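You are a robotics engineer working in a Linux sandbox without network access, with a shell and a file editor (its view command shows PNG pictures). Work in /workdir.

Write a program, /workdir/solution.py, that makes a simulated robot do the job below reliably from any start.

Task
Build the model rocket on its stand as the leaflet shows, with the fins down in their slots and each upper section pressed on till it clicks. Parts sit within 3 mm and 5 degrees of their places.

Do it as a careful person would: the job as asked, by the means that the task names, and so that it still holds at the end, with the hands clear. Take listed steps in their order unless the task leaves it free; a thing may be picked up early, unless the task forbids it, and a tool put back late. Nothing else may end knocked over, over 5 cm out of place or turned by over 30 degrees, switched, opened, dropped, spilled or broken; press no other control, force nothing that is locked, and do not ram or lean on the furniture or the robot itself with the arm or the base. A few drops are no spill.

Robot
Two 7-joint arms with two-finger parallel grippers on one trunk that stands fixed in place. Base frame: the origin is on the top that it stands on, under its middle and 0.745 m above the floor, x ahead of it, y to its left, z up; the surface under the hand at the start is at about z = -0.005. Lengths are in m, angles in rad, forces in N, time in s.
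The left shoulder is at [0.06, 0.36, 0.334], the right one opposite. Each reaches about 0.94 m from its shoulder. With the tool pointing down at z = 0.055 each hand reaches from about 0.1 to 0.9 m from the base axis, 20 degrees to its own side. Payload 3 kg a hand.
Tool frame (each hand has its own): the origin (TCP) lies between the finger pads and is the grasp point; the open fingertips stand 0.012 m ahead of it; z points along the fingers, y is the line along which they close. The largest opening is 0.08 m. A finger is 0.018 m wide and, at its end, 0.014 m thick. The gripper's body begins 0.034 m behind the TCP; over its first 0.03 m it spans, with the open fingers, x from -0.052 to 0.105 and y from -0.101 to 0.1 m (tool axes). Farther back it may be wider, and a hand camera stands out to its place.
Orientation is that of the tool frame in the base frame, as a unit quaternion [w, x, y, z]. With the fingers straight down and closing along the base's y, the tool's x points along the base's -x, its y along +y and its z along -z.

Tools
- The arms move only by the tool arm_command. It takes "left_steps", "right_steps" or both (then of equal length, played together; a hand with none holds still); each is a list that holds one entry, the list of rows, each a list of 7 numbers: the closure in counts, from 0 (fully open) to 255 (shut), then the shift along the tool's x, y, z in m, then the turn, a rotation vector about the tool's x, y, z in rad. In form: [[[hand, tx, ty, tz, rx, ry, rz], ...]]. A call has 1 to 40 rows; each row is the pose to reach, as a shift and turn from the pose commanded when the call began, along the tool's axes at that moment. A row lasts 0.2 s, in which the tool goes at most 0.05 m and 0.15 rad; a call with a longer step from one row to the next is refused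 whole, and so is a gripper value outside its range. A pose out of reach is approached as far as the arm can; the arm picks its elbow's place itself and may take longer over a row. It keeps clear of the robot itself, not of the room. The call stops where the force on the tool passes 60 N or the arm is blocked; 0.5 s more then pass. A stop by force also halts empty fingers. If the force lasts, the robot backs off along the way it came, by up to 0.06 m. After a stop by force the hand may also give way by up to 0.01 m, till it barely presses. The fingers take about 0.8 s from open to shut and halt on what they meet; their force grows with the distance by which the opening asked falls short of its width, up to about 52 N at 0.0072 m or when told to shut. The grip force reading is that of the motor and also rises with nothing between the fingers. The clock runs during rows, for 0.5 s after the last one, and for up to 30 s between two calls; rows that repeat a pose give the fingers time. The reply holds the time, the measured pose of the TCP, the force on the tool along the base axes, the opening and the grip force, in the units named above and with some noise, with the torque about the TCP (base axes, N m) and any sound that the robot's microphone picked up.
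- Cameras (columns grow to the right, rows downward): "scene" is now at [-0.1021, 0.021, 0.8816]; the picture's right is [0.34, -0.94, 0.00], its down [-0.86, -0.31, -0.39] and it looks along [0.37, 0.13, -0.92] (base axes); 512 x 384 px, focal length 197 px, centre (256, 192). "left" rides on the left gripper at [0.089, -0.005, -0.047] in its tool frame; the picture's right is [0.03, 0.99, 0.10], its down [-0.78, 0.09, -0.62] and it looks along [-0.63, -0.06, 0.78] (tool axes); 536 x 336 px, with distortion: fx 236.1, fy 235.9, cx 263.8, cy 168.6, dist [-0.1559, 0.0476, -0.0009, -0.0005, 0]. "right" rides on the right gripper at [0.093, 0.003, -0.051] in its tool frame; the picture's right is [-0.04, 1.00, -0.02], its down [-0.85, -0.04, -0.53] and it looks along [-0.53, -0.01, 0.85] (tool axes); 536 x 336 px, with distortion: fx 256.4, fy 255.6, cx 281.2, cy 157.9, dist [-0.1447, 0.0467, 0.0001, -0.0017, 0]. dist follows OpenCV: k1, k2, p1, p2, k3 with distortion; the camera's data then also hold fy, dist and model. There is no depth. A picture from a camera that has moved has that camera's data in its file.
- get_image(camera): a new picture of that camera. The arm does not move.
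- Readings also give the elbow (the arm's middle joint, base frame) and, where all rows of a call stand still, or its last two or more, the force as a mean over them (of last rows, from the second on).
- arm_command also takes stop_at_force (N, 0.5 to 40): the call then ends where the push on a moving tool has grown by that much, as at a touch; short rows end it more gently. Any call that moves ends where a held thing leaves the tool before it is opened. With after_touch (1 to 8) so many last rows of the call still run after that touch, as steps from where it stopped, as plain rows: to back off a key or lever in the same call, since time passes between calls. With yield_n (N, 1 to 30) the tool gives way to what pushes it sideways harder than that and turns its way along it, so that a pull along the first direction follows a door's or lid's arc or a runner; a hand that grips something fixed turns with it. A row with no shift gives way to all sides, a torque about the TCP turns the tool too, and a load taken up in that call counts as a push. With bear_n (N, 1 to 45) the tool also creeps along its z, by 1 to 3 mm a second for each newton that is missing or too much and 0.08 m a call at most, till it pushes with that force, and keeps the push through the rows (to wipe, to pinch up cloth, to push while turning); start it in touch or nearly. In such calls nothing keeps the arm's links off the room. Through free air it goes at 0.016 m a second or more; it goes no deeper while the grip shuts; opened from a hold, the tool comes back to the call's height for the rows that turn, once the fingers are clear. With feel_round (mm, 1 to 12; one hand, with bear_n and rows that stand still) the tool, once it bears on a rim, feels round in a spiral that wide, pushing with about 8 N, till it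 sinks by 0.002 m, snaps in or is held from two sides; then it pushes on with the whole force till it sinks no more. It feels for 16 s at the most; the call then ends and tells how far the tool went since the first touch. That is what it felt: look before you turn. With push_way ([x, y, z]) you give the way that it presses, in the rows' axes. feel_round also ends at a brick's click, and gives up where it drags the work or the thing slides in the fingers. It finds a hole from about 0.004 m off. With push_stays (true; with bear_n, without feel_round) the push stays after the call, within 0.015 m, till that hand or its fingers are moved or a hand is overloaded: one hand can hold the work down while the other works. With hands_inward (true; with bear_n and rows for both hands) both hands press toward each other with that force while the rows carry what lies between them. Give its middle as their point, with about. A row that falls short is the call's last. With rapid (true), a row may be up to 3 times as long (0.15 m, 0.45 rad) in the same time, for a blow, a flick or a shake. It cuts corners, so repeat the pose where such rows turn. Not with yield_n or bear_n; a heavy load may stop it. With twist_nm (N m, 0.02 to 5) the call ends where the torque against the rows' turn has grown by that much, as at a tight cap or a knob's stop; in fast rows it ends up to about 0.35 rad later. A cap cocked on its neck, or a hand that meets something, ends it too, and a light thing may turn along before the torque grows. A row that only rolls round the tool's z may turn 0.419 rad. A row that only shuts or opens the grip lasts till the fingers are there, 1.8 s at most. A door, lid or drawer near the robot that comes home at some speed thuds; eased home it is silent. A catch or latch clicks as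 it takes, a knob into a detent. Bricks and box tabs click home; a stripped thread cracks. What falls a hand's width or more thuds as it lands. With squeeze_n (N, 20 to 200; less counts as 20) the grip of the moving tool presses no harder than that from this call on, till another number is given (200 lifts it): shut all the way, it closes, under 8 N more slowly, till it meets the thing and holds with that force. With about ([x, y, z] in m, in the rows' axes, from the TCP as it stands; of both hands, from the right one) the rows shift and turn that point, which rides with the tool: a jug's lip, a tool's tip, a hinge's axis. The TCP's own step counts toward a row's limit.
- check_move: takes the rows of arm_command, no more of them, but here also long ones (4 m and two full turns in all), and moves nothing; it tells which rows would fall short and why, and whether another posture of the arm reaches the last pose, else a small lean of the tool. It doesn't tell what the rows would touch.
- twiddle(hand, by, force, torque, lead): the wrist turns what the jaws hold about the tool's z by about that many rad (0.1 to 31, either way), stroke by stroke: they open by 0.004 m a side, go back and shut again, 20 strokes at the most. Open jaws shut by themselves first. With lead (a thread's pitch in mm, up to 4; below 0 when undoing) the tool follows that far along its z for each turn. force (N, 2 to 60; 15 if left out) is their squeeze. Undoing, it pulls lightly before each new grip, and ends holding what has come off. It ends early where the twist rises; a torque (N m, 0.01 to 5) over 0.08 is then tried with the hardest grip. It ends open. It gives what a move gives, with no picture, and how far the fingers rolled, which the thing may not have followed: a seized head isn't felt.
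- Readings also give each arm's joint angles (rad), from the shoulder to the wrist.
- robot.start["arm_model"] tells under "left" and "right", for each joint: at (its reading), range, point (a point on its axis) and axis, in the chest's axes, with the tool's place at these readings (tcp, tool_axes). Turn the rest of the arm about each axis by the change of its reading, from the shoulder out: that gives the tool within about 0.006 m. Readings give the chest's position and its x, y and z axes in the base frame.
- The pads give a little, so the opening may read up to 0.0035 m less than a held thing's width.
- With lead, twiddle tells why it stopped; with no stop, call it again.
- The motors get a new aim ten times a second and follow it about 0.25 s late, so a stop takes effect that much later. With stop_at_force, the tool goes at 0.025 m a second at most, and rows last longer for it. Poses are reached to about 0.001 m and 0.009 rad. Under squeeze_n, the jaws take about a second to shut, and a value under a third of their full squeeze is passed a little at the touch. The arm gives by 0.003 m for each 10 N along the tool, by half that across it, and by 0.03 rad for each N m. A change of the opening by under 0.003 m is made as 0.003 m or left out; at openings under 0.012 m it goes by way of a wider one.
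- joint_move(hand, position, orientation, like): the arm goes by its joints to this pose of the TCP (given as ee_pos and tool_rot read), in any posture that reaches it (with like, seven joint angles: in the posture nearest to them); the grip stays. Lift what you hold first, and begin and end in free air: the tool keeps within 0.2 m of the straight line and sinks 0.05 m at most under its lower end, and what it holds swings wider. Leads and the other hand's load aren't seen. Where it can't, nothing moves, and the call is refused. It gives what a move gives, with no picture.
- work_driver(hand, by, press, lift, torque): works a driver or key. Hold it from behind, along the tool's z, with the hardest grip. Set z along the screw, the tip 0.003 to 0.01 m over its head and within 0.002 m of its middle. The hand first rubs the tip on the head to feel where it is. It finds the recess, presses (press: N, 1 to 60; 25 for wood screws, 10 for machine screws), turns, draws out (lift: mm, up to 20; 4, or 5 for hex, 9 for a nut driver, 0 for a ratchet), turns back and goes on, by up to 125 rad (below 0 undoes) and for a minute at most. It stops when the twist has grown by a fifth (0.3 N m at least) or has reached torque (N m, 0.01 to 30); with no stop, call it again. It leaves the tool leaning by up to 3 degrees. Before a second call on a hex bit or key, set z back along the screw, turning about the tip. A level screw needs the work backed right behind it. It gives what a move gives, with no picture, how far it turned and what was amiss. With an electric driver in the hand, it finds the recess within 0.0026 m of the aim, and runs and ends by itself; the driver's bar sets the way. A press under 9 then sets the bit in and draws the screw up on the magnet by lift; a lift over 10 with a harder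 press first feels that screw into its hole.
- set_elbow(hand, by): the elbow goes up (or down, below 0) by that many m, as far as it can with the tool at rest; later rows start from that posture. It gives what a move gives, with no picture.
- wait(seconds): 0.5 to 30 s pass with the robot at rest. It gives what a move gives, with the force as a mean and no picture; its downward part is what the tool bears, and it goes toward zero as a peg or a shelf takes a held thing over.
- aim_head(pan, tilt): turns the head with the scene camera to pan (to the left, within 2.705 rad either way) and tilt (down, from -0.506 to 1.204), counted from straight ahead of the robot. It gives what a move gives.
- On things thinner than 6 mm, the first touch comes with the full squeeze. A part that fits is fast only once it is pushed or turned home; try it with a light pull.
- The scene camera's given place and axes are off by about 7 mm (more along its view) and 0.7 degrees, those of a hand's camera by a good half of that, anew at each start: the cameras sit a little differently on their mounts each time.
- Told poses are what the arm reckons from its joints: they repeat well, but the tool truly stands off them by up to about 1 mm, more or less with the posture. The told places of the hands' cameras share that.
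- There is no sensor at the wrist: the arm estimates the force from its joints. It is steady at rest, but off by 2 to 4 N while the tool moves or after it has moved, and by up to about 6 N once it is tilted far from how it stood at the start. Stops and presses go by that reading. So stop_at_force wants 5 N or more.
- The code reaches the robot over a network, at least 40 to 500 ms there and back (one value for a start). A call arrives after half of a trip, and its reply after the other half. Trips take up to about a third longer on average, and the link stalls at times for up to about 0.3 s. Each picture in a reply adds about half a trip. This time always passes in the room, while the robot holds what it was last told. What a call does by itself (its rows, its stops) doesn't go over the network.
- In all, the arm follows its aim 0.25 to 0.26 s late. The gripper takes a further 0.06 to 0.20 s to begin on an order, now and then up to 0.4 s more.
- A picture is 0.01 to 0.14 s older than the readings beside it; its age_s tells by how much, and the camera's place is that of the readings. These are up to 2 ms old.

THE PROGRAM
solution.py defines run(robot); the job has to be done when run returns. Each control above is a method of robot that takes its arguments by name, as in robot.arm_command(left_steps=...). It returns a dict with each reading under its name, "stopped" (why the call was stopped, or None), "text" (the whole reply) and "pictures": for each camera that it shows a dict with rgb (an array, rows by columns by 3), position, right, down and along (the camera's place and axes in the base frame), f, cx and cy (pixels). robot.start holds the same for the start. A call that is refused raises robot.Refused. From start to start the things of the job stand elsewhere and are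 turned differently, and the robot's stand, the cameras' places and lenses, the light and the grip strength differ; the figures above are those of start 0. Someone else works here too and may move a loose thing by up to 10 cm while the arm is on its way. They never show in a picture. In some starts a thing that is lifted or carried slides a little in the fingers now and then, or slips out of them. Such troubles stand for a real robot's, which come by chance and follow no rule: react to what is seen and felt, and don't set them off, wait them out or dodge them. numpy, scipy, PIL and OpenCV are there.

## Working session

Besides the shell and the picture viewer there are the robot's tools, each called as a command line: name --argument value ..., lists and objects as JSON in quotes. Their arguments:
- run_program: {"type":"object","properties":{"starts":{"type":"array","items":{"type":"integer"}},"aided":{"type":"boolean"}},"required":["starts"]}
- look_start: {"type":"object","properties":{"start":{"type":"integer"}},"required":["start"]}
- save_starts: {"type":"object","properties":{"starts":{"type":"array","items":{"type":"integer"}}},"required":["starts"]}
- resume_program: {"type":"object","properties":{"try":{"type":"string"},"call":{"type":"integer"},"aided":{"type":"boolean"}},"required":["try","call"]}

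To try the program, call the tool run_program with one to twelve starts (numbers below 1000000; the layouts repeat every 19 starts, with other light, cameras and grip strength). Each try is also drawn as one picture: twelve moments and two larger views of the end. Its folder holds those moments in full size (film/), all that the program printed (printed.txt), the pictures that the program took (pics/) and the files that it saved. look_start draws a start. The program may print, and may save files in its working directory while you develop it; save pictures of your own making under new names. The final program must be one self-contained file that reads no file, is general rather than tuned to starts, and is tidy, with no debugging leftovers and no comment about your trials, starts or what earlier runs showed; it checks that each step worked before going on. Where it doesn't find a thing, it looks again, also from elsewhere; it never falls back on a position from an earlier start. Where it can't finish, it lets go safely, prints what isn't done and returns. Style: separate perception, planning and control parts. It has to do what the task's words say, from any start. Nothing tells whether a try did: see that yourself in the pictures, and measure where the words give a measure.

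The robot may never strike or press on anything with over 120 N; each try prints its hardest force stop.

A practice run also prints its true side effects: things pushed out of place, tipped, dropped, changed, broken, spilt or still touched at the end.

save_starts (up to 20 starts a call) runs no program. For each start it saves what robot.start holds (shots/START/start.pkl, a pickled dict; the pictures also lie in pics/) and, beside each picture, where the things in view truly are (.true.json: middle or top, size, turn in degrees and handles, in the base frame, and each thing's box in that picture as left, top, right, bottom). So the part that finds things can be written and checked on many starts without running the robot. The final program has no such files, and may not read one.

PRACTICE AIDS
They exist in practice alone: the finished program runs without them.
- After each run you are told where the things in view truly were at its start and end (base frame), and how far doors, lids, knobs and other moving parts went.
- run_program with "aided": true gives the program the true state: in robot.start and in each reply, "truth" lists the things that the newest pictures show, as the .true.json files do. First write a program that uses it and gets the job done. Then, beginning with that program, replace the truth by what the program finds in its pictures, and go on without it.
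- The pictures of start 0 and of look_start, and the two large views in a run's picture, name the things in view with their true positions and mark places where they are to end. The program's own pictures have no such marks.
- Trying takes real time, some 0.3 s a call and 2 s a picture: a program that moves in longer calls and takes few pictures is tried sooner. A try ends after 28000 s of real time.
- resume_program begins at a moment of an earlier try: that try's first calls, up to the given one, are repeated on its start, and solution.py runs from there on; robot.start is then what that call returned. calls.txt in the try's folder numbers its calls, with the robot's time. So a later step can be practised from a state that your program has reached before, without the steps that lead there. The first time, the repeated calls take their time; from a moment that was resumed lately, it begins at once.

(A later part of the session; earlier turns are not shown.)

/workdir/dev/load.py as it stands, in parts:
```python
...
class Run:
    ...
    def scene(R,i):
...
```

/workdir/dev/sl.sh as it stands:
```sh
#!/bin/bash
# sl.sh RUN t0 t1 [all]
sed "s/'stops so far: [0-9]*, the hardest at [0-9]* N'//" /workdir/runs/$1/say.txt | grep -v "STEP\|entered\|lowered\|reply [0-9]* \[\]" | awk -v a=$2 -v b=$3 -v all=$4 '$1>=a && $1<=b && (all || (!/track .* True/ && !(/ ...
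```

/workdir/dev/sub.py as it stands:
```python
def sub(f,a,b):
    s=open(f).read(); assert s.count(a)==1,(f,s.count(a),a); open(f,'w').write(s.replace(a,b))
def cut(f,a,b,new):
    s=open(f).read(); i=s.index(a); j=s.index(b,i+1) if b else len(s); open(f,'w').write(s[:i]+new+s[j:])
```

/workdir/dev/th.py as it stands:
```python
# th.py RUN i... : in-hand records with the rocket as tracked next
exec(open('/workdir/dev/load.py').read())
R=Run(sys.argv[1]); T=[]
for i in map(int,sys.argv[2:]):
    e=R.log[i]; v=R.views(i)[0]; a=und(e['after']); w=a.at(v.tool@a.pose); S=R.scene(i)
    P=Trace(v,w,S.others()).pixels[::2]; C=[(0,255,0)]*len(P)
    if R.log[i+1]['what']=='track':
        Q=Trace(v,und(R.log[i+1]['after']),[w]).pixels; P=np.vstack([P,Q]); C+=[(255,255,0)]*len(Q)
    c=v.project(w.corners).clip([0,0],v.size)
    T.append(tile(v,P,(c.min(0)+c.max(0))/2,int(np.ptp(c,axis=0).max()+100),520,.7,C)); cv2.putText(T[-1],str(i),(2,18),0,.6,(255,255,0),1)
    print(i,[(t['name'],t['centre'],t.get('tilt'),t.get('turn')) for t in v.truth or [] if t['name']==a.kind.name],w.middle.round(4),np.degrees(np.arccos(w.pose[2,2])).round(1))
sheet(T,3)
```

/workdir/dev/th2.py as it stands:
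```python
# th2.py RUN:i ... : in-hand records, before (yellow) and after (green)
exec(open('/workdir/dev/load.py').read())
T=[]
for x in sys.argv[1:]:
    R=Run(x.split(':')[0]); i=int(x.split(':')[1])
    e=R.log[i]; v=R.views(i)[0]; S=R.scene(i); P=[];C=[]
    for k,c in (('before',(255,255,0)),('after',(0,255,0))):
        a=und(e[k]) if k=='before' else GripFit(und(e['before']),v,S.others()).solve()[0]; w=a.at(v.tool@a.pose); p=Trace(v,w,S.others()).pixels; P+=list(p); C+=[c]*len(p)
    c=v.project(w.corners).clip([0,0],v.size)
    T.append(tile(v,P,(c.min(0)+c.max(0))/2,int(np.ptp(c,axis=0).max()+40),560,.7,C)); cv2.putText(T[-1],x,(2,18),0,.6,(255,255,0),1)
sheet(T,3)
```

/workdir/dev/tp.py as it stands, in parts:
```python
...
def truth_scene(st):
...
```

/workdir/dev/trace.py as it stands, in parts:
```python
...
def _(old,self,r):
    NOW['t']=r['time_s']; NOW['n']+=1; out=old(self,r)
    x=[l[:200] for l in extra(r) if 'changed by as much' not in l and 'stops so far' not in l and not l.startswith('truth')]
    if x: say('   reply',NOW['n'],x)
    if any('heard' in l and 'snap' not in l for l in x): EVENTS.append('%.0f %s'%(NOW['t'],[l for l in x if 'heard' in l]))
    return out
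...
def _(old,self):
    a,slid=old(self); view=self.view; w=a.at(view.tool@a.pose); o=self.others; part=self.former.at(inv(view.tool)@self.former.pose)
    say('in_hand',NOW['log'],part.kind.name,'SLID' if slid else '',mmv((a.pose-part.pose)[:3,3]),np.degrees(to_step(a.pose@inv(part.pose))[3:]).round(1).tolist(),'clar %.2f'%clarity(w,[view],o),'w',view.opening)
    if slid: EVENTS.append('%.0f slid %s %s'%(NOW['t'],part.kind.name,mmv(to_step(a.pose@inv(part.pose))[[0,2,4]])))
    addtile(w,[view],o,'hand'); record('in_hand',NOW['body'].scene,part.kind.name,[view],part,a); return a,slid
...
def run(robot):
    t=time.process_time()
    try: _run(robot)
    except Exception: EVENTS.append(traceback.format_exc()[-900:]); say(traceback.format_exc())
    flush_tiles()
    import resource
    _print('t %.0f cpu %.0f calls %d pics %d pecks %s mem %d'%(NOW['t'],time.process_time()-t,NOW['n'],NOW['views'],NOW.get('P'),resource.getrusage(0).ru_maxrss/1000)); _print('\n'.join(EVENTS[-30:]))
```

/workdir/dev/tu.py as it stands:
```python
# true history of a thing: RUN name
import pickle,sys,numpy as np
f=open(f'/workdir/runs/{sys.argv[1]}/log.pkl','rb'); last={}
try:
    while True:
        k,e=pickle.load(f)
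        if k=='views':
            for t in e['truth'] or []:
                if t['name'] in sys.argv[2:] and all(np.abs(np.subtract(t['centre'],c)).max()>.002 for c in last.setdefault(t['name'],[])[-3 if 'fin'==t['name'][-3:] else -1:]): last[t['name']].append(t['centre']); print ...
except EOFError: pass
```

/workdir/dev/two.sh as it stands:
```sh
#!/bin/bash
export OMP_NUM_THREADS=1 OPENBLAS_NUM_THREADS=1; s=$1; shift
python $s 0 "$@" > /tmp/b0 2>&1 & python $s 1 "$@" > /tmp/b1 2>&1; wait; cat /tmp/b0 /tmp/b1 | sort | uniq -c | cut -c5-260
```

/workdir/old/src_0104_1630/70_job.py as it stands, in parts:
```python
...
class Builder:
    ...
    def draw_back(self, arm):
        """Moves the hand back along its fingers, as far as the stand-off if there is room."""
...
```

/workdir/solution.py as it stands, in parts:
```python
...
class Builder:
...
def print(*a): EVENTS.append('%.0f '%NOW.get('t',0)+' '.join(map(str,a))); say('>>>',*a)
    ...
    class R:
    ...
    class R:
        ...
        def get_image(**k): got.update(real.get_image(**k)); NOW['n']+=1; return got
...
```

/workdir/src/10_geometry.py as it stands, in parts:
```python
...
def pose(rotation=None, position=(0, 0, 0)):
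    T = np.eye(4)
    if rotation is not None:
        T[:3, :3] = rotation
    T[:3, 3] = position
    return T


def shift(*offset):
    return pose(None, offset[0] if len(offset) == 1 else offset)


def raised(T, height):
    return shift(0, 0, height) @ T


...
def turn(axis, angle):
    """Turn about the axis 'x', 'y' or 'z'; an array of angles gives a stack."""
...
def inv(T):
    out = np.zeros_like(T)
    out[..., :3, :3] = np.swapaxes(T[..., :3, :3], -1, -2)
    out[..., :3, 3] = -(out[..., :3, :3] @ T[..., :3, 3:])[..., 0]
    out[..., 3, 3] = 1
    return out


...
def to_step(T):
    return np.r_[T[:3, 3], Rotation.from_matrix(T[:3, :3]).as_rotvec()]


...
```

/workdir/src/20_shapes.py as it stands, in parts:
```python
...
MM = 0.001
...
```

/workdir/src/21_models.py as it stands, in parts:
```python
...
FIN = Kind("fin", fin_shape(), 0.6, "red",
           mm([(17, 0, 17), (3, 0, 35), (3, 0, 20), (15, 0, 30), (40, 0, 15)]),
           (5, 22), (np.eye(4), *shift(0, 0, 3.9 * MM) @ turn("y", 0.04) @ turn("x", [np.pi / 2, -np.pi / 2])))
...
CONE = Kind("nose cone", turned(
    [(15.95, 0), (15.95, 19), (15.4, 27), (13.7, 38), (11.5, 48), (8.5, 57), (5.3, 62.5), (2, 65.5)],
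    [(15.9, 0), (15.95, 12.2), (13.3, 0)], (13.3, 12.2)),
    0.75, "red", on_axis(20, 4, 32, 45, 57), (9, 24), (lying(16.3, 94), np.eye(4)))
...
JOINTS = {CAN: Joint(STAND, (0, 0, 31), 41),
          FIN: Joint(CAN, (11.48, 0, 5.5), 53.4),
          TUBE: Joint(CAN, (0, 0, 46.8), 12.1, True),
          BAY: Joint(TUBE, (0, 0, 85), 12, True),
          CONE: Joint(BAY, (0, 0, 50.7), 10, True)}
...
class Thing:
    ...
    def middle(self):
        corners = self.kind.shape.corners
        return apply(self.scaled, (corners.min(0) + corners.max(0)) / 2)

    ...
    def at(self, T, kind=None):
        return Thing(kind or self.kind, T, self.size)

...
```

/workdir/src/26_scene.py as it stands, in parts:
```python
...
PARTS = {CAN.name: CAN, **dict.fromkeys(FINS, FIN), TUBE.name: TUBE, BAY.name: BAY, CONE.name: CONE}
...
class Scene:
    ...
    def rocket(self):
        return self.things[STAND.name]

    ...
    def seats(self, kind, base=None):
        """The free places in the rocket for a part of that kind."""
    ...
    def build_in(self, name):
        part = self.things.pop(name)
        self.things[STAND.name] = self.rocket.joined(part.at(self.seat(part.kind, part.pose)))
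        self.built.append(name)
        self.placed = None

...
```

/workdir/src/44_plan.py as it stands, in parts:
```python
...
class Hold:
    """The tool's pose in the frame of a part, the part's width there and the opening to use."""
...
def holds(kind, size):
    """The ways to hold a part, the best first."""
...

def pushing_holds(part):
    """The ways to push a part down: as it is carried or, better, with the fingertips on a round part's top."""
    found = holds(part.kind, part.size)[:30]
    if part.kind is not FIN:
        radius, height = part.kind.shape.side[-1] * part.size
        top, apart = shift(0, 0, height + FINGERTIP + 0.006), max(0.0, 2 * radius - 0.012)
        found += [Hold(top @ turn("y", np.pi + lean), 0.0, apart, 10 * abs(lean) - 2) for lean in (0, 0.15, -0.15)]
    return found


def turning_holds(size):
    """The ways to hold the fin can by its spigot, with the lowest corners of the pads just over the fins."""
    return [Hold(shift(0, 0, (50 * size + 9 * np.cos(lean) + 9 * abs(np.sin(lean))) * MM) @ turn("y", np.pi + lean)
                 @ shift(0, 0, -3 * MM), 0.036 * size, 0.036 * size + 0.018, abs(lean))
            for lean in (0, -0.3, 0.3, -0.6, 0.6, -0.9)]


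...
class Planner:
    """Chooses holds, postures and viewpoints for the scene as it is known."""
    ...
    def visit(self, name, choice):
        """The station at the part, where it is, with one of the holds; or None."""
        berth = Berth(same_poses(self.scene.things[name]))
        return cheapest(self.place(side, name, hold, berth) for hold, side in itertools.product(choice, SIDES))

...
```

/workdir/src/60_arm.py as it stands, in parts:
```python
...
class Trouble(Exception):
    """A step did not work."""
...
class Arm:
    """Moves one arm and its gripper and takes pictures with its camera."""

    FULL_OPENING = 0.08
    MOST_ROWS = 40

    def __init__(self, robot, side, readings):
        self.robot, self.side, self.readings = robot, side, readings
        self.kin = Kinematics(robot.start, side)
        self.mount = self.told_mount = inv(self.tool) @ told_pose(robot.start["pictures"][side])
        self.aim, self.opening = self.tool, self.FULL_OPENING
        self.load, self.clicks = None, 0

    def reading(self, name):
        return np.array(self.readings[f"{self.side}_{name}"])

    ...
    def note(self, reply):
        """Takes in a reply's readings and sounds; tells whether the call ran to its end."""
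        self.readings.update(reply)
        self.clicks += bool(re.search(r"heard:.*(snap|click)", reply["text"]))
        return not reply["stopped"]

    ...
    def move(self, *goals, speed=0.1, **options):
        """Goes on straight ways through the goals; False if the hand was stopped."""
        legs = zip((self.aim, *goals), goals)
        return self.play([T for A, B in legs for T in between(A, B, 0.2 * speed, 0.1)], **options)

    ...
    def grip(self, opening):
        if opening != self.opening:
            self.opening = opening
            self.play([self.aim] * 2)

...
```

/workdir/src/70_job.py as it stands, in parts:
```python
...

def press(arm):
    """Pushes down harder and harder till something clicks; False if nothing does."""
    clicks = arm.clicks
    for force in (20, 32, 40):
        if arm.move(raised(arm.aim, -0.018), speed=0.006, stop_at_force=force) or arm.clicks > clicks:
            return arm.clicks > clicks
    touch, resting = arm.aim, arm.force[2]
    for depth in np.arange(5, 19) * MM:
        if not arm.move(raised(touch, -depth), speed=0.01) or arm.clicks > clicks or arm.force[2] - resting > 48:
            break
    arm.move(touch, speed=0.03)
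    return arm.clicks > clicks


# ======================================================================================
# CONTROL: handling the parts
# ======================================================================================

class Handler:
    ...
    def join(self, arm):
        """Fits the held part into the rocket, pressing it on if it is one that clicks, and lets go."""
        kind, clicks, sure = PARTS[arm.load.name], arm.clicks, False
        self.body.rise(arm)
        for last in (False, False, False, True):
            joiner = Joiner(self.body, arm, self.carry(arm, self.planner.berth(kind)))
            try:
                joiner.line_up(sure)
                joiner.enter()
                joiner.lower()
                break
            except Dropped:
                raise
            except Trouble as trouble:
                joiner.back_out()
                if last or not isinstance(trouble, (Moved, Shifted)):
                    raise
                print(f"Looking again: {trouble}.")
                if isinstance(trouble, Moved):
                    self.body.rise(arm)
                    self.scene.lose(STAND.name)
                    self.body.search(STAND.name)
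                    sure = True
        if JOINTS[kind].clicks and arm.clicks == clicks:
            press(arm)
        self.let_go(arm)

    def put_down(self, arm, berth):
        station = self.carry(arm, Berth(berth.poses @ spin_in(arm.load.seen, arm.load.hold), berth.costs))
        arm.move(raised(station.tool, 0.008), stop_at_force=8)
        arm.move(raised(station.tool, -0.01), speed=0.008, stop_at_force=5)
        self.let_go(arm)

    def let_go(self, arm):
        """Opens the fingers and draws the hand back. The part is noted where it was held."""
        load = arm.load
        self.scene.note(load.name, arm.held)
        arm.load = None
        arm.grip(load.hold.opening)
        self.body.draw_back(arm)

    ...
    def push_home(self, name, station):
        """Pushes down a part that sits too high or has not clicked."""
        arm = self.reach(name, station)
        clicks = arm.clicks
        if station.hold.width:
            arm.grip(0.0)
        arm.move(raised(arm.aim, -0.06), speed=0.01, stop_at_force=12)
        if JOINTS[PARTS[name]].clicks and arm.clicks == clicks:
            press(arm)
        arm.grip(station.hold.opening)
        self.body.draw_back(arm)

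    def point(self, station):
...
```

```bash
cd /workdir && export OMP_NUM_THREADS=1 OPENBLAS_NUM_THREADS=1 && W=130 dev/sl.sh 024_start44 470 560 all; echo; W=130 dev/sl.sh 024_start40 270 420; i=$(grep "body tube SLID" runs/024_start44/say.txt | awk '{print $3}'); python3 dev/th.py 024_start44 $((i)) $((i+1)); python3 dev/th2.py 024_start44:$i 024_start44:$((i+1))
```

```text
 481.1 track 49 body tube True [0.9, -0.1, 0.5] [0.1, 0.0, 0.2] clar 1.50 pts [385]
 490.1 track 50 body tube True [0.2, 0.1, 0.1] [0.2, 0.1, 0.1] clar 1.52 pts [385, 392]
 504.0 in_hand 51 body tube  [0.6, -0.1, -0.1] [0.0, 0.3, -0.1] clar 1.53 w 0.041
 516.1 in_hand 52 body tube SLID [3.7, 0.0, -7.7] [-0.0, 9.0, 0.0] clar 1.30 w 0.041
 520.3 in_hand 53 body tube  [1.1, -0.1, -1.1] [0.0, 1.0, -0.0] clar 1.28 w 0.041
 527.0 in_hand 54 body tube  [1.0, -0.0, -1.1] [0.0, 0.9, -0.0] clar 1.20 w 0.041
 527.0 track 55 stand True [-0.0, -0.3, 0.2] [0.1, 0.1, -0.3] clar 1.11 pts [99]
 531.6 in_hand 56 body tube  [0.8, -0.0, -0.8] [0.0, 0.7, -0.0] clar 1.17 w 0.041
 531.6 track 57 stand True [0.2, -0.2, 0.0] [-0.0, -0.0, 0.9] clar 1.12 pts [97, 87]
 539.2    reply 320 ['heard: snap']
 540.6    stop {'speed': 0.01, 'stop_at_force': 8} [-0.1, -0.3, 8.7] [-0.7 -1.4  1. ]
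 556.3 track 58 stand True [0.0, 0.1, -0.1] [0.1, -0.0, -0.6] clar 1.43 pts [184]
 556.3 on_rocket 59 body tube ('like 1.33', [0.0, -0.1, 0.6])
 556.3 --- reach call 332 payload bay right lean -65 hold 0.7 cost 2.1 

 271.5 on_rocket 32 fin 2 ('like 1.51', [-0.0, 0.2, 0.2])
 271.5 --- reach call 191 fin 3 left lean 18 hold 0.3 cost 1.2 
 303.6 --- put_down call 211
 319.4 --- reach call 220 fin 3 right lean -22 hold 0.9 cost 2.1 
 366.4 in_hand 41 fin SLID [-0.7, -0.1, 1.6] [0.1, -2.5, -0.0] clar 1.53 w 0.0038
 375.7   peck [0.2, 0.9, 0.7] seen [0.0, 1.0, 0.8] miss [1.1, -0.8, 0.0]
 400.1 on_rocket 48 fin 3 ('like 1.50', [0.1, -0.1, 0.5])
 402.8 --- reach call 282 body tube right lean -35 hold 2.3 cost 4.0 
52 [('body tube', [0.285, 0.049, 0.213], 10, None)] [0.285 0.049 0.214] 8.8
53 [('body tube', [0.285, 0.05, 0.213], 1, None)] [0.285 0.05  0.213] 1.2
```

View /workdir/v/a.png

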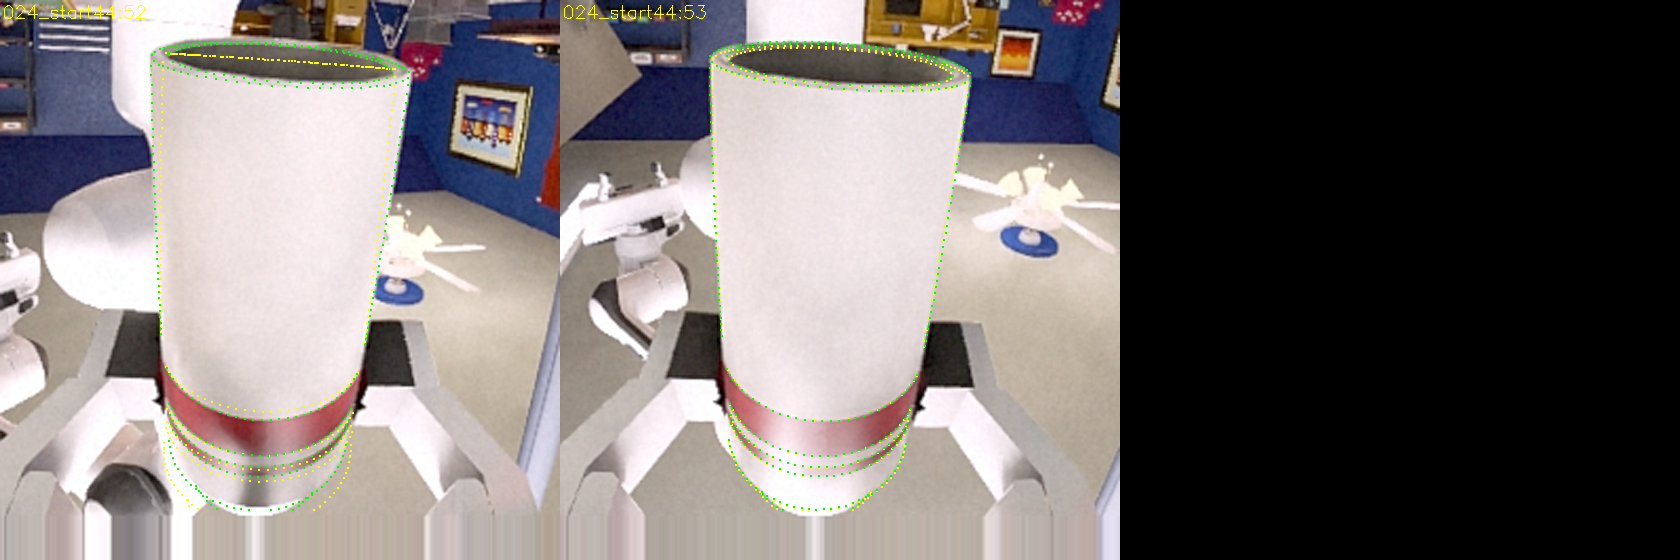

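run_program --starts '[58,55,52,75]' --aided true

```text
start 58: the program ran to its end; ended at 1538 s after 1055 calls; force stops 0; side effects: none; picture: runs/025_start58/film.png
truly, at the start (base frame, m): rocket fin middle [0.469, 0.379, 0.02], turned -48.0 degrees; rocket fin middle [0.433, 0.347, 0.02], turned -48.0 degrees; rocket fin middle [0.398, 0.316, 0.02], turned -48.0 degrees; body tube middle [0.53, 0.639, 0.013], turned -146.0 degrees; payload bay middle [0.422, 0.539, 0.011], turned -9.0 degrees; nose cone middle [0.497, 0.499, 0.006], turned -99.0 degrees; leaflet middle [0.548, -0.061, 0.117], turned -99.0 degrees; planet carrier middle [0.405, 0.006, 0.004], turned -82.0 degrees; leaflet middle [0.646, 0.379, 0.117], turned -101.0 degrees; fin holder middle [0.434, 0.346, 0.0], turned -138.0 degrees; gearbox bridge middle [0.364, -0.176, -0.005], turned -85.0 degrees; ring gear middle [0.214, 0.088, 0.005], turned -147.0 degrees; printed board case middle [0.919, -0.067, 0.025], turned 174.0 degrees
truly, at the end (base frame, m): fin can middle [0.255, 0.541, 0.055], turned -93.0 degrees; rocket fin middle [0.293, 0.539, 0.051], turned -3.0 degrees; rocket fin middle [0.237, 0.575, 0.051], turned 117.0 degrees; body tube middle [0.255, 0.541, 0.126], turned -112.0 degrees; payload bay middle [0.422, 0.539, 0.011], turned -9.0 degrees; nose cone middle [0.497, 0.499, 0.006], turned -99.0 degrees
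t 1538 cpu 148 calls 1053 pics 191 pecks [0, 0, 0, 0, 0, 0, 0, 0, 0, 0, 0, 0, 0, 0, 0, 0, 0, 0, 0, 0, 0, 0, 0, 0, 0, 0, 0, 0] mem 540
289 refused
289 refused
341 Trying again: body tube is not where it was.
410 Looking again: stand is not where it was.
463 slid body tube [-12.6, -5.3, 7.5]
509 slid body tube [-12.4, -5.3, 13.6]
556 slid body tube [-12.5, -5.4, 6.7]
607 slid body tube [-12.6, -5.9, -11.9]
653 slid body tube [-12.7, -5.0, 10.1]
698 slid body tube [-12.6, -4.7, 26.0]
744 slid body tube [-12.7, -4.9, 26.2]
790 slid body tube [-10.0, -4.4, -11.1]
835 slid body tube [-9.8, -3.7, 14.1]
881 slid body tube [-12.7, -5.2, 9.1]
928 slid body tube [-12.5, -5.3, 10.7]
974 slid body tube [-12.8, -5.1, 9.4]
1022 slid body tube [-12.3, -5.3, 13.5]
1071 slid body tube [-12.5, -5.2, 11.5]
1117 slid body tube [-12.6, -5.1, 6.2]
1163 slid body tube [-13.2, -5.3, 12.7]
1216 slid body tube [-12.7, -5.1, 11.3]
1265 slid body tube [-12.8, -5.2, 10.7]
1311 slid body tube [-12.6, -5.4, 8.1]
1359 slid body tube [-12.8, -5.1, 7.2]
1406 slid body tube [-12.5, -5.2, 9.4]
1453 slid body tube [-12.6, -5.1, 12.8]
1502 slid body tube [-12.9, -4.8, 21.7]
1532 Not done: body tube, payload bay, nose cone not fitted, as the body tube could not be fitted.

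start 55: the program ran to its end; ended at 908 s after 513 calls; force stops 0; side effects: none; picture: runs/025_start55/film.png
truly, at the start (base frame, m): rocket stand middle [0.248, -0.031, 0.033], turned 41.0 degrees; fin can middle [0.17, -0.243, 0.026], turned 97.0 degrees; rocket fin middle [0.245, -0.295, 0.026], turned -11.0 degrees; body tube middle [0.4, 0.125, 0.018], turned -82.0 degrees; payload bay middle [0.334, -0.278, 0.016], turned 62.0 degrees; nose cone middle [0.229, 0.243, 0.012], turned -103.0 degrees; leaflet middle [0.422, -0.66, 0.123], turned -103.0 degrees; leaflet middle [0.604, 0.191, 0.123], turned 72.0 degrees; leaflet middle [0.5, -0.237, 0.123], turned -106.0 degrees; flight camera middle [0.875, 0.062, 0.009], turned 18.0 degrees; deck plate middle [0.738, -0.287, 0.018], turned 171.0 degrees; deck trestle middle [0.738, -0.287, 0.004], turned 81.0 degrees; fin holder middle [0.256, -0.245, 0.007], turned -101.0 degrees; quadcopter frame middle [0.913, -0.063, 0.015], turned 90.0 degrees; stub antenna middle [0.866, 0.185, 0.015], turned 78.0 degrees
truly, at the end (base frame, m): rocket stand middle [0.248, -0.031, 0.033], turned 41.0 degrees; fin can middle [0.248, -0.031, 0.057], turned 141.0 degrees; rocket fin middle [0.283, -0.036, 0.054], turned -9.0 degrees; rocket fin middle [0.235, 0.002, 0.054], turned 111.0 degrees; rocket fin middle [0.225, -0.059, 0.054], turned -129.0 degrees; body tube middle [0.248, -0.031, 0.121], turned 134.0 degrees; payload bay middle [0.248, -0.031, 0.186], turned -60.0 degrees; nose cone middle [0.248, -0.031, 0.237], turned 61.0 degrees
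t 908 cpu 111 calls 513 pics 82 pecks [0, 2, 0, 0, 0, 0, 0] mem 587
260 slid fin [1.2, -1.1, -28.4]
351 turn_can
494 Trying again: body tube is not where it was.
645 Trying again: payload bay has slipped out of the fingers.
705 Trying again: payload bay has slipped out of the fingers.
782 slid payload bay [2.2, -0.3, -7.0]
900 The rocket is built.

start 52: the program ran to its end; ended at 579 s after 389 calls; force stops 0; side effects: none; picture: runs/025_start52/film.png
truly, at the start (base frame, m): rocket stand middle [0.201, 0.035, 0.035], turned -155.0 degrees; fin can middle [0.176, 0.18, 0.028], turned -123.0 degrees; rocket fin middle [0.203, -0.139, 0.026], turned 10.0 degrees; rocket fin middle [0.214, -0.185, 0.026], turned 9.0 degrees; body tube middle [0.28, 0.234, 0.019], turned 111.0 degrees; payload bay middle [0.34, 0.044, 0.017], turned 177.0 degrees; nose cone middle [0.278, 0.322, 0.012], turned -155.0 degrees; leaflet middle [0.545, 0.0, 0.119], turned -73.0 degrees; leaflet middle [0.502, 0.442, 0.119], turned 136.0 degrees; quadcopter frame middle [0.864, 0.261, 0.014], turned 62.0 degrees; leaflet middle [0.689, -0.419, 0.119], turned -89.0 degrees; deck plate middle [0.86, 0.079, 0.016], turned -128.0 degrees; deck trestle middle [0.86, 0.079, 0.002], turned 142.0 degrees; planet carrier middle [0.535, -0.401, 0.01], turned -38.0 degrees; flight board middle [0.878, 0.429, 0.002], turned 108.0 degrees; ring gear middle [0.35, -0.443, 0.011], turned -32.0 degrees
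truly, at the end (base frame, m): rocket stand middle [0.145, 0.066, 0.035], turned -155.0 degrees; fin can middle [0.145, 0.065, 0.061], turned -31.0 degrees; rocket fin middle [0.165, 0.099, 0.058], turned 59.0 degrees; rocket fin middle [0.106, 0.067, 0.057], turned 179.0 degrees; rocket fin middle [0.164, 0.031, 0.057], turned -61.0 degrees; body tube middle [0.145, 0.065, 0.131], turned -20.0 degrees; payload bay middle [0.145, 0.065, 0.202], turned -1.0 degrees; nose cone middle [0.145, 0.065, 0.258], turned -10.0 degrees
t 579 cpu 79 calls 389 pics 69 pecks [0, 1, 0, 1, 0, 0, 0] mem 598
86 TRUE stand moved [-56.0, 31.0, 0.0]
118 Looking again: stand is not where it was.
362 slid fin [1.7, -2.9, -9.0]
489 slid payload bay [1.2, -0.8, 34.9]
572 The rocket is built.

start 75: the program ran to its end; ended at 590 s after 407 calls; force stops 0; side effects: none; picture: runs/025_start75/film.png
truly, at the start (base frame, m): rocket stand middle [0.378, -0.075, 0.03], turned 180.0 degrees; fin can middle [0.256, 0.174, 0.023], turned 34.0 degrees; rocket fin middle [0.237, -0.177, 0.021], turned -4.0 degrees; rocket fin middle [0.238, -0.225, 0.021], turned -5.0 degrees; rocket fin middle [0.23, -0.273, 0.021], turned -4.0 degrees; body tube middle [0.386, 0.175, 0.014], turned 87.0 degrees; payload bay middle [0.395, 0.066, 0.012], turned 3.0 degrees; nose cone middle [0.223, 0.078, 0.007], turned 156.0 degrees; leaflet middle [0.648, 0.229, 0.125], turned 80.0 degrees; leaflet middle [0.496, -0.638, 0.125], turned -100.0 degrees; planet carrier middle [0.346, -0.546, 0.005], turned -153.0 degrees; leaflet middle [0.571, -0.204, 0.125], turned -100.0 degrees; ring gear middle [0.239, -0.491, 0.007], turned -99.0 degrees; gearbox bridge middle [0.305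, -0.738, -0.004], turned -128.0 degrees
truly, at the end (base frame, m): rocket stand middle [0.378, -0.075, 0.03], turned 180.0 degrees; fin can middle [0.379, -0.075, 0.056], turned 41.0 degrees; rocket fin middle [0.416, -0.067, 0.052], turned 11.0 degrees; rocket fin middle [0.366, -0.111, 0.052], turned -109.0 degrees; rocket fin middle [0.354, -0.045, 0.052], turned 131.0 degrees; body tube middle [0.379, -0.075, 0.125], turned -71.0 degrees; payload bay middle [0.379, -0.075, 0.196], turned 80.0 degrees; nose cone middle [0.379, -0.075, 0.251], turned -60.0 degrees
t 590 cpu 86 calls 406 pics 68 pecks [0, 0, 0, 0, 0, 0, 0] mem 560
190 Looking again: fin can lies a little otherwise.
349 Trying again: body tube is not where it was.
416 slid body tube [-1.1, -0.6, -13.4]
474 slid payload bay [0.7, -1.4, 9.3]
476 refused
547 slid nose cone [-0.0, -1.3, -8.1]
584 The rocket is built.
```

```bash
cd /workdir && export OMP_NUM_THREADS=1 OPENBLAS_NUM_THREADS=1 && grep gauge runs/025_start58/say.txt; awk '$1>=380 && $1<=510' runs/025_start58/say.txt | cut -c1-140 | grep -v "STEP"; python3 dev/tu.py 025_start58 'body tube' 'rocket stand' 'fin can' | cut -c1-150 | head -24
```

```text
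  86.3 gauge [-0.008  1.049] -> -0.0087 1.0443 [0.254 0.54  0.029]
 382.3 track 48 body tube True [0.0, 0.0, 0.0] [-0.0, 0.0, 0.0] clar 1.50 pts [335, 359]
 390.9 in_hand 49 body tube  [-0.1, 0.1, 0.4] [-0.0, -0.4, 0.0] clar 1.58 w 0.0433
 398.4 in_hand 50 body tube  [-0.0, 0.1, 0.3] [-0.0, -0.3, 0.0] clar 1.47 w 0.0433
 403.9 in_hand 51 body tube  [-0.0, 0.0, 0.3] [0.0, -0.2, -0.0] clar 1.45 w 0.0433
 403.9 track 52 stand False [0.1, -0.1, -1.1] [0.1, 0.2, 0.0] clar 0.00 pts [0]
 407.4 in_hand 53 body tube  [-0.1, 0.0, 0.4] [-0.0, -0.3, -0.0] clar 1.44 w 0.0433
 407.4 track 54 stand False [0.0, 0.0, 0.0] [0.0, 0.0, 0.0] clar 0.00 pts [0, 5]
 410.1 >>> Looking again: stand is not where it was.
 414.3 in_hand 55 body tube  [-0.3, 0.0, 0.3] [0.0, -0.1, -0.0] clar 1.50 w 0.0433
 414.3 survey 56 1 {'stand': [0.255, 0.54, 0.04]} missing []
 418.8 in_hand 57 body tube  [-0.0, 0.0, 0.3] [0.0, -0.2, -0.0] clar 1.50 w 0.0433
 424.3 in_hand 58 body tube  [0.0, -0.0, 0.3] [0.0, -0.2, -0.0] clar 1.45 w 0.0433
 424.3 track 59 stand False [0.1, 0.0, -1.4] [-0.0, 0.1, -0.0] clar 0.00 pts [0]
 427.7 in_hand 60 body tube  [-0.0, -0.0, 0.3] [0.0, -0.3, -0.0] clar 1.46 w 0.0433
 427.7 track 61 stand False [0.0, 0.0, 0.0] [0.0, 0.0, 0.0] clar 0.00 pts [0, 5]
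 432.1   entered [0.4, -0.4, -6.4]
 435.0    stop {'speed': 0.01, 'stop_at_force': 8} [-0.2, -0.1, 10.9] [-2.1 -1.2 -0.8]
 435.0   lowered [-0.3, 0.1, 2.9]
 443.0 --- reach call 259 body tube left lean -65 hold 0.0 cost 0.3 
 450.2 track 62 body tube True [-0.5, 0.4, -0.3] [-0.0, -0.1, 0.1] clar 0.70 pts [334]
 454.4 track 63 body tube True [-0.1, -0.2, -0.1] [0.0, -0.0, -0.0] clar 0.75 pts [334, 272]
 463.2 in_hand 64 body tube SLID [-12.4, 0.0, -5.6] [-0.0, 0.4, 0.0] clar 1.20 w 0.0434
 467.6 in_hand 65 body tube  [0.0, -0.0, 0.0] [0.0, 0.1, -0.0] clar 1.18 w 0.0434
 473.1 in_hand 66 body tube  [-0.1, -0.0, 0.0] [-0.0, -0.1, 0.0] clar 1.25 w 0.0434
 473.1 track 67 stand True [0.1, 0.1, 1.2] [-0.1, -0.0, 1.1] clar 1.15 pts [77]
 476.6 in_hand 68 body tube  [-0.2, -0.0, 0.0] [-0.0, -0.2, 0.0] clar 1.33 w 0.0434
 476.6 track 69 stand True [-0.2, 0.3, -0.0] [0.1, 0.0, -0.5] clar 1.14 pts [77, 71]
 481.0   entered [0.1, 0.1, -6.3]
 484.3    stop {'speed': 0.01, 'stop_at_force': 8} [0.2, 0.1, 9.6] [-1.6 -0.7 -1.2]
 484.3   lowered [0.0, 0.0, 1.6]
 492.4 --- reach call 293 body tube left lean -65 hold 0.0 cost 0.3 
 496.1 track 70 body tube True [-0.1, 0.1, 0.0] [-0.0, -0.1, 0.1] clar 0.72 pts [336]
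 500.3 track 71 body tube True [0.0, -0.0, 0.0] [-0.1, 0.0, -0.0] clar 0.75 pts [336, 271]
 509.2 in_hand 72 body tube SLID [-12.1, 0.1, -5.9] [-0.0, 0.8, 0.1] clar 1.23 w 0.0428
3 body tube [0.53, 0.639, 0.013] -146.0 90
16 rocket stand [0.254, 0.54, 0.028] 13.0 0
16 fin can [0.288, 0.749, 0.022] -65.0 0
112 fin can [0.288, 0.749, 0.082] -65.0 0
118 fin can [0.255, 0.54, 0.135] -89.0 0
122 fin can [0.254, 0.54, 0.115] -89.0 0
126 fin can [0.255, 0.54, 0.103] -89.0 0
146 fin can [0.254, 0.54, 0.055] -89.0 0
341 body tube [0.576, 0.718, 0.013] -38.0 90
391 body tube [0.576, 0.718, 0.073] -38.0 90
398 body tube [0.254, 0.54, 0.216] -95.0 0
404 body tube [0.254, 0.54, 0.155] -95.0 0
407 body tube [0.254, 0.54, 0.141] -95.0 0
414 body tube [0.43, 0.501, 0.205] -101.0 54
419 body tube [0.254, 0.54, 0.216] -95.0 0
424 body tube [0.254, 0.54, 0.155] -95.0 0
428 body tube [0.254, 0.54, 0.141] -95.0 0
450 body tube [0.254, 0.54, 0.126] -101.0 0
463 body tube [0.254, 0.54, 0.186] -101.0 0
468 body tube [0.254, 0.54, 0.215] -101.0 0
473 body tube [0.254, 0.54, 0.154] -101.0 0
477 body tube [0.254, 0.54, 0.141] -101.0 0
496 body tube [0.255, 0.54, 0.126] -110.0 0
509 body tube [0.255, 0.54, 0.186] -110.0 0
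```

```bash
cd /workdir && sed -n 250,260p runs/025_start58/calls.txt | cut -c1-420; grep -h -B3 "heard: snap" runs/02[45]*/say.txt | grep -v "^--" | grep "stop\|snap" | sed 's/.*stop_at_force.: \([0-9]*\)}.*/\1/; s/.*snap.*/S|/' | tr '\n' ' '
```

```text
250 426.5 s arm_command
251 427.7 s wait
252 428.0 s get_image
253 429.8 s arm_command
254 432.1 s arm_command
255 433.8 s arm_command
256 435.0 s wait
257 438.8 s arm_command
258 440.8 s arm_command
259 443.0 s arm_command
260 444.2 s arm_command
8 S| 8 S| 8 20 S| S| S| 8 20 S| 8 20 S| 8 20 S| 8 20 S| 8 20 S| 8 S| 8 S| 8 S| 10 12 S| 8 S| 8 S| S| 8 20 S| 20 32 S| 8 S| S| 
```

```bash
cd /workdir && cat > dev/probe_press.py <<'E'
import numpy as np
from scipy.spatial.transform import Rotation
def run(robot):
    r=robot.start; R=Rotation.from_quat(np.roll(r['left_tool_rot'],-1)).as_matrix(); z0=r['left_ee_pos'][2]
    print(r['left_ft_force'],r['left_grasp_force'],r['left_width'],R[:,2].round(2))
    for i in range(12):
        d=(R.T@[0,0,-.0015]).tolist()
        r=robot.arm_command(left_steps=[[[255,*d,0,0,0]]*3])
        t=[(t['centre'],t.get('tilt')) for t in robot.get_image(camera='left')['truth'] if t['name']=='body tube']
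        print('%.1f %.1f'%(1.5*(i+1),(z0-r['left_ee_pos'][2])*1000),r['left_ft_force'],r['left_grasp_force'],r['left_width'],t,[l for l in r['text'].split('\n') if 'heard' in l],r['stopped'])
E
cp dev/probe_press.py solution.py
```

```text
(no output)
```

resume_program --try "025_start58" --call 256 --aided true

```text
start 58: the program ran to its end; ended at 455 s after 24 calls; force stops 0; side effects: rk tube is still touched; picture: runs/026_start58/film.png
truly, at the start (base frame, m): rocket fin middle [0.469, 0.379, 0.02], turned -48.0 degrees; rocket fin middle [0.433, 0.347, 0.02], turned -48.0 degrees; rocket fin middle [0.398, 0.316, 0.02], turned -48.0 degrees; body tube middle [0.53, 0.639, 0.013], turned -146.0 degrees; payload bay middle [0.422, 0.539, 0.011], turned -9.0 degrees; nose cone middle [0.497, 0.499, 0.006], turned -99.0 degrees; leaflet middle [0.548, -0.061, 0.117], turned -99.0 degrees; planet carrier middle [0.405, 0.006, 0.004], turned -82.0 degrees; leaflet middle [0.646, 0.379, 0.117], turned -101.0 degrees; fin holder middle [0.434, 0.346, 0.0], turned -138.0 degrees; gearbox bridge middle [0.364, -0.176, -0.005], turned -85.0 degrees; ring gear middle [0.214, 0.088, 0.005], turned -147.0 degrees; printed board case middle [0.919, -0.067, 0.025], turned 174.0 degrees
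truly, at the end (base frame, m): fin can middle [0.254, 0.54, 0.055], turned -89.0 degrees; rocket fin middle [0.293, 0.541, 0.051], turned 1.0 degrees; rocket fin middle [0.235, 0.573, 0.051], turned 121.0 degrees; body tube middle [0.255, 0.54, 0.126], turned -101.0 degrees; payload bay middle [0.422, 0.539, 0.011], turned -9.0 degrees; nose cone middle [0.497, 0.499, 0.006], turned -99.0 degrees; fin holder middle [0.434, 0.346, 0.0], turned -138.0 degrees; leaflet middle [0.646, 0.379, 0.117], turned -101.0 degrees
[-1.4, -0.9, -1.1] 26.7 0.0433 [-0.64 -0.64 -0.43]
1.5 0.1 [-1.9, -0.8, 5.9] 26.4 0.0433 [([0.255, 0.54, 0.126], 0)] [] None
3.0 0.1 [-2.5, -0.9, 10.1] 26.9 0.0433 [([0.255, 0.54, 0.126], 0)] [] None
4.5 0.0 [-3.0, -1.1, 13.9] 26.4 0.0433 [([0.255, 0.54, 0.126], 0)] [] None
6.0 1.7 [-2.8, -0.5, 15.8] 26.7 0.0431 [([0.255, 0.54, 0.126], 1)] [] None
7.5 3.5 [-2.0, -1.1, 14.3] 26.8 0.0431 [([0.255, 0.541, 0.126], 0)] [] None
9.0 4.9 [-1.7, -0.7, 14.7] 26.6 0.043 [([0.255, 0.54, 0.126], 0)] [] None
10.5 5.8 [-2.7, -0.4, 14.8] 25.9 0.0428 [([0.255, 0.54, 0.126], 0)] [] None
12.0 7.3 [-3.0, -0.4, 15.8] 26.1 0.0428 [([0.255, 0.54, 0.126], 0)] [] None
13.5 9.1 [-2.7, -0.5, 16.3] 26.1 0.0428 [([0.255, 0.54, 0.126], 0)] [] None
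15.0 10.0 [-3.3, -0.4, 16.0] 25.6 0.0428 [([0.255, 0.54, 0.126], 0)] [] None
16.5 11.7 [-3.0, -0.8, 16.3] 25.7 0.0428 [([0.255, 0.54, 0.126], 0)] [] None
18.0 13.5 [-2.5, -1.1, 16.1] 26.5 0.0428 [([0.255, 0.54, 0.126], 0)] [] None
```

```bash
cd /workdir && export OMP_NUM_THREADS=1 OPENBLAS_NUM_THREADS=1 && cat > /tmp/e.py <<'E'
exec(open('/workdir/dev/sub.py').read())
f='src/44_plan.py'
cut(f,'def pushing_holds(part):','def turning_holds','''def pushing_holds(part):
    """The ways to push a part down: as it is carried or, far better, with the fingertips on a round part's top."""
    found = holds(part.kind, part.size)[:30]
    if part.kind is not FIN:
        radius, height = part.kind.shape.side[-1] * part.size
        leans = np.array((0, 0.12, 1.45, np.pi / 2) + (() if part.kind is CONE else (0.6, 0.9)))
        found += [Hold(shift(0, 0, height + 0.017) @ turn("y", np.pi + lean) @ shift(0, 0, -3 * MM), 0.0,
                       max(0.0, 2 * radius - 0.018), abs(lean) + 3 * abs(np.sin(2 * lean)) - 12)
                  for lean in np.union1d(leans, -leans)]
    return found


''')
f='src/70_job.py'
cut(f,'def press(arm):','# =====','''def press(arm):
    """Pushes down harder and harder till something clicks; False if the fingers slide before that."""
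    clicks = arm.clicks
    for force in (20, 32, 40):
        through = arm.move(raised(arm.aim, -0.005 - force * arm.GIVE), speed=0.006, stop_at_force=force)
        if through or arm.clicks > clicks:
            return arm.clicks > clicks
    touch, resting, done = arm.aim, arm.force[2], False
    for depth in np.arange(5, 20) * MM:
        done = not arm.move(raised(touch, -depth), speed=0.01) or arm.clicks > clicks or arm.force[2] - resting > 48
        if done:
            break
    arm.move(touch, speed=0.03)
    return done


''')
sub(f,'''        if JOINTS[kind].clicks and arm.clicks == clicks:
            press(arm)
        self.let_go(arm)
''','''        part = arm.held
        if JOINTS[kind].clicks and arm.clicks == clicks:
            press(arm)
        self.let_go(arm, part)
''')
sub(f,'''stop_at_force=5)
        self.let_go(arm)
''','''stop_at_force=5)
        self.let_go(arm, arm.held)
''')
cut(f,'    def let_go(self, arm):','        arm.load = None','''    def let_go(self, arm, part):
        """Notes where the part is, opens the fingers and draws the hand back."""
        load = arm.load
        self.scene.note(load.name, part)
''')
sub(f,'''        if JOINTS[PARTS[name]].clicks and arm.clicks == clicks:
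            press(arm)
        arm.grip(station.hold.opening)
        self.body.draw_back(arm)
''','''        firm = not JOINTS[PARTS[name]].clicks or arm.clicks > clicks or press(arm)
        arm.grip(station.hold.opening)
        if not station.hold.width:
            arm.move(raised(arm.tool, 0.01), speed=0.04)
        self.body.draw_back(arm)
        if not firm:
            raise Trouble(f"the fingers slide on {name}")
''')
sub('src/60_arm.py',"    MOST_ROWS = 40\n","    MOST_ROWS = 40\n    GIVE = 0.33 * MM   # how far the arm gives for each newton, at most\n")
sub('dev/trace.py',"pecks %s mem %d'%(","pecks %s grip %.0f'%(")
sub('dev/trace.py',"resource.getrusage(0).ru_maxrss/1000","NOW.get('grip',0)")
sub('dev/trace.py',"NOW['n']+=1; out=old(self,r)\n","NOW['n']+=1; out=old(self,r); NOW['grip']=max(NOW.get('grip',0),self.load and float(self.reading('grasp_force')) or 0)\n")
sub('dev/trace.py',"    if slid: EVENTS","    if slid and (abs(to_step(a.pose@inv(part.pose)))>[.003]*3+[.05]*3).any(): EVENTS")
sub('dev/trace.py',"EVENTS[-30:]","EVENTS if len(EVENTS)<16 else EVENTS[:11]+['...']+EVENTS[-4:]")
E
python3 /tmp/e.py; dev/build.sh dev/trace.py; cat > dev/tq.py <<'E'
# can each clicking part be pushed from the top, in each layout?
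__name__='x'; exec(open('/workdir/dev/tp.py').read())
for st in range(19)[int(sys.argv[1])::2]:
    S=truth_scene(st); out=[]
    for n,k in PARTS.items():
        S.things[n]=S.things[n].at(S.seats(k)[0])
        if JOINTS[k].clicks:
            s=Planner(S,KINS).visit(n,pushing_holds(S.things[n])); out.append('%s %s %3.0f cost %.1f'%('GRIP' if s.hold.width else 'top',s.side[0],np.degrees(np.arctan2(-s.hold.pose[0,2],-s.hold.pose[2,2])),s.cost+12) if s else 'NONE')
        S.build_in(n)
    print('%2d'%st,S.rocket.middle[:2].round(2),' | '.join(out))
E
dev/two.sh dev/tq.py
```

```text
  1  0 [0.24 0.08] top r  -0 cost 0.1 | top r  -0 cost 0.1 | top r  -0 cost 0.0
  1  1 [0.26 0.54] top l  90 cost 1.7 | top l  90 cost 1.7 | top l -90 cost 1.8
  1  2 [0.21 0.24] top r  -7 cost 1.1 | top r  -7 cost 1.0 | top r  -0 cost 0.6
  1  3 [0.17 0.11] top r  -0 cost 0.1 | top r  -0 cost 0.0 | top r  -0 cost 0.0
  1  4 [ 0.18 -0.06] top l  -0 cost 0.4 | top l  -0 cost 0.2 | top l  -0 cost 0.1
  1  5 [ 0.15 -0.12] top l  -0 cost 0.1 | top l  -0 cost 0.0 | top l  -0 cost 0.0
  1  6 [0.28 0.05] top r  -0 cost 0.3 | top r  -0 cost 0.1 | top r  -0 cost 0.0
  1  7 [0.17 0.13] top r  -0 cost 0.0 | top r  -0 cost 0.0 | top r  -0 cost 0.0
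  1  8 [ 0.15 -0.05] top l  -0 cost 0.5 | top l  -0 cost 0.4 | top l  -0 cost 0.2
  1  9 [0.2  0.11] top r  -0 cost 0.1 | top r  -0 cost 0.1 | top r  -0 cost 0.0
  1 10 [ 0.15 -0.15] top l  -0 cost 0.0 | top l  -0 cost 0.0 | top l  -0 cost 0.0
  1 11 [ 0.09 -0.2 ] top l  -7 cost 1.6 | top l -90 cost 1.7 | top l -90 cost 1.8
  1 12 [ 0.28 -0.  ] top l  -0 cost 0.4 | top l  -0 cost 0.3 | top l  -0 cost 0.1
  1 13 [ 0.17 -0.24] top l  90 cost 1.7 | top l -90 cost 1.7 | top l  90 cost 1.7
  1 14 [0.2  0.03] top r  -0 cost 0.5 | top r  -0 cost 0.4 | top r  -0 cost 0.1
  1 15 [ 0.12 -0.12] top l  -0 cost 0.3 | top l  -0 cost 0.1 | top l  -0 cost 0.0
  1 16 [ 0.22 -0.05] top l  -0 cost 0.3 | top l  -0 cost 0.2 | top l  -0 cost 0.1
  1 17 [ 0.25 -0.03] top l  -0 cost 0.4 | top l  -0 cost 0.3 | top l  -0 cost 0.1
  1 18 [ 0.38 -0.08] top l  -0 cost 0.0 | top l  -0 cost 0.0 | top l  -0 cost 0.0
```

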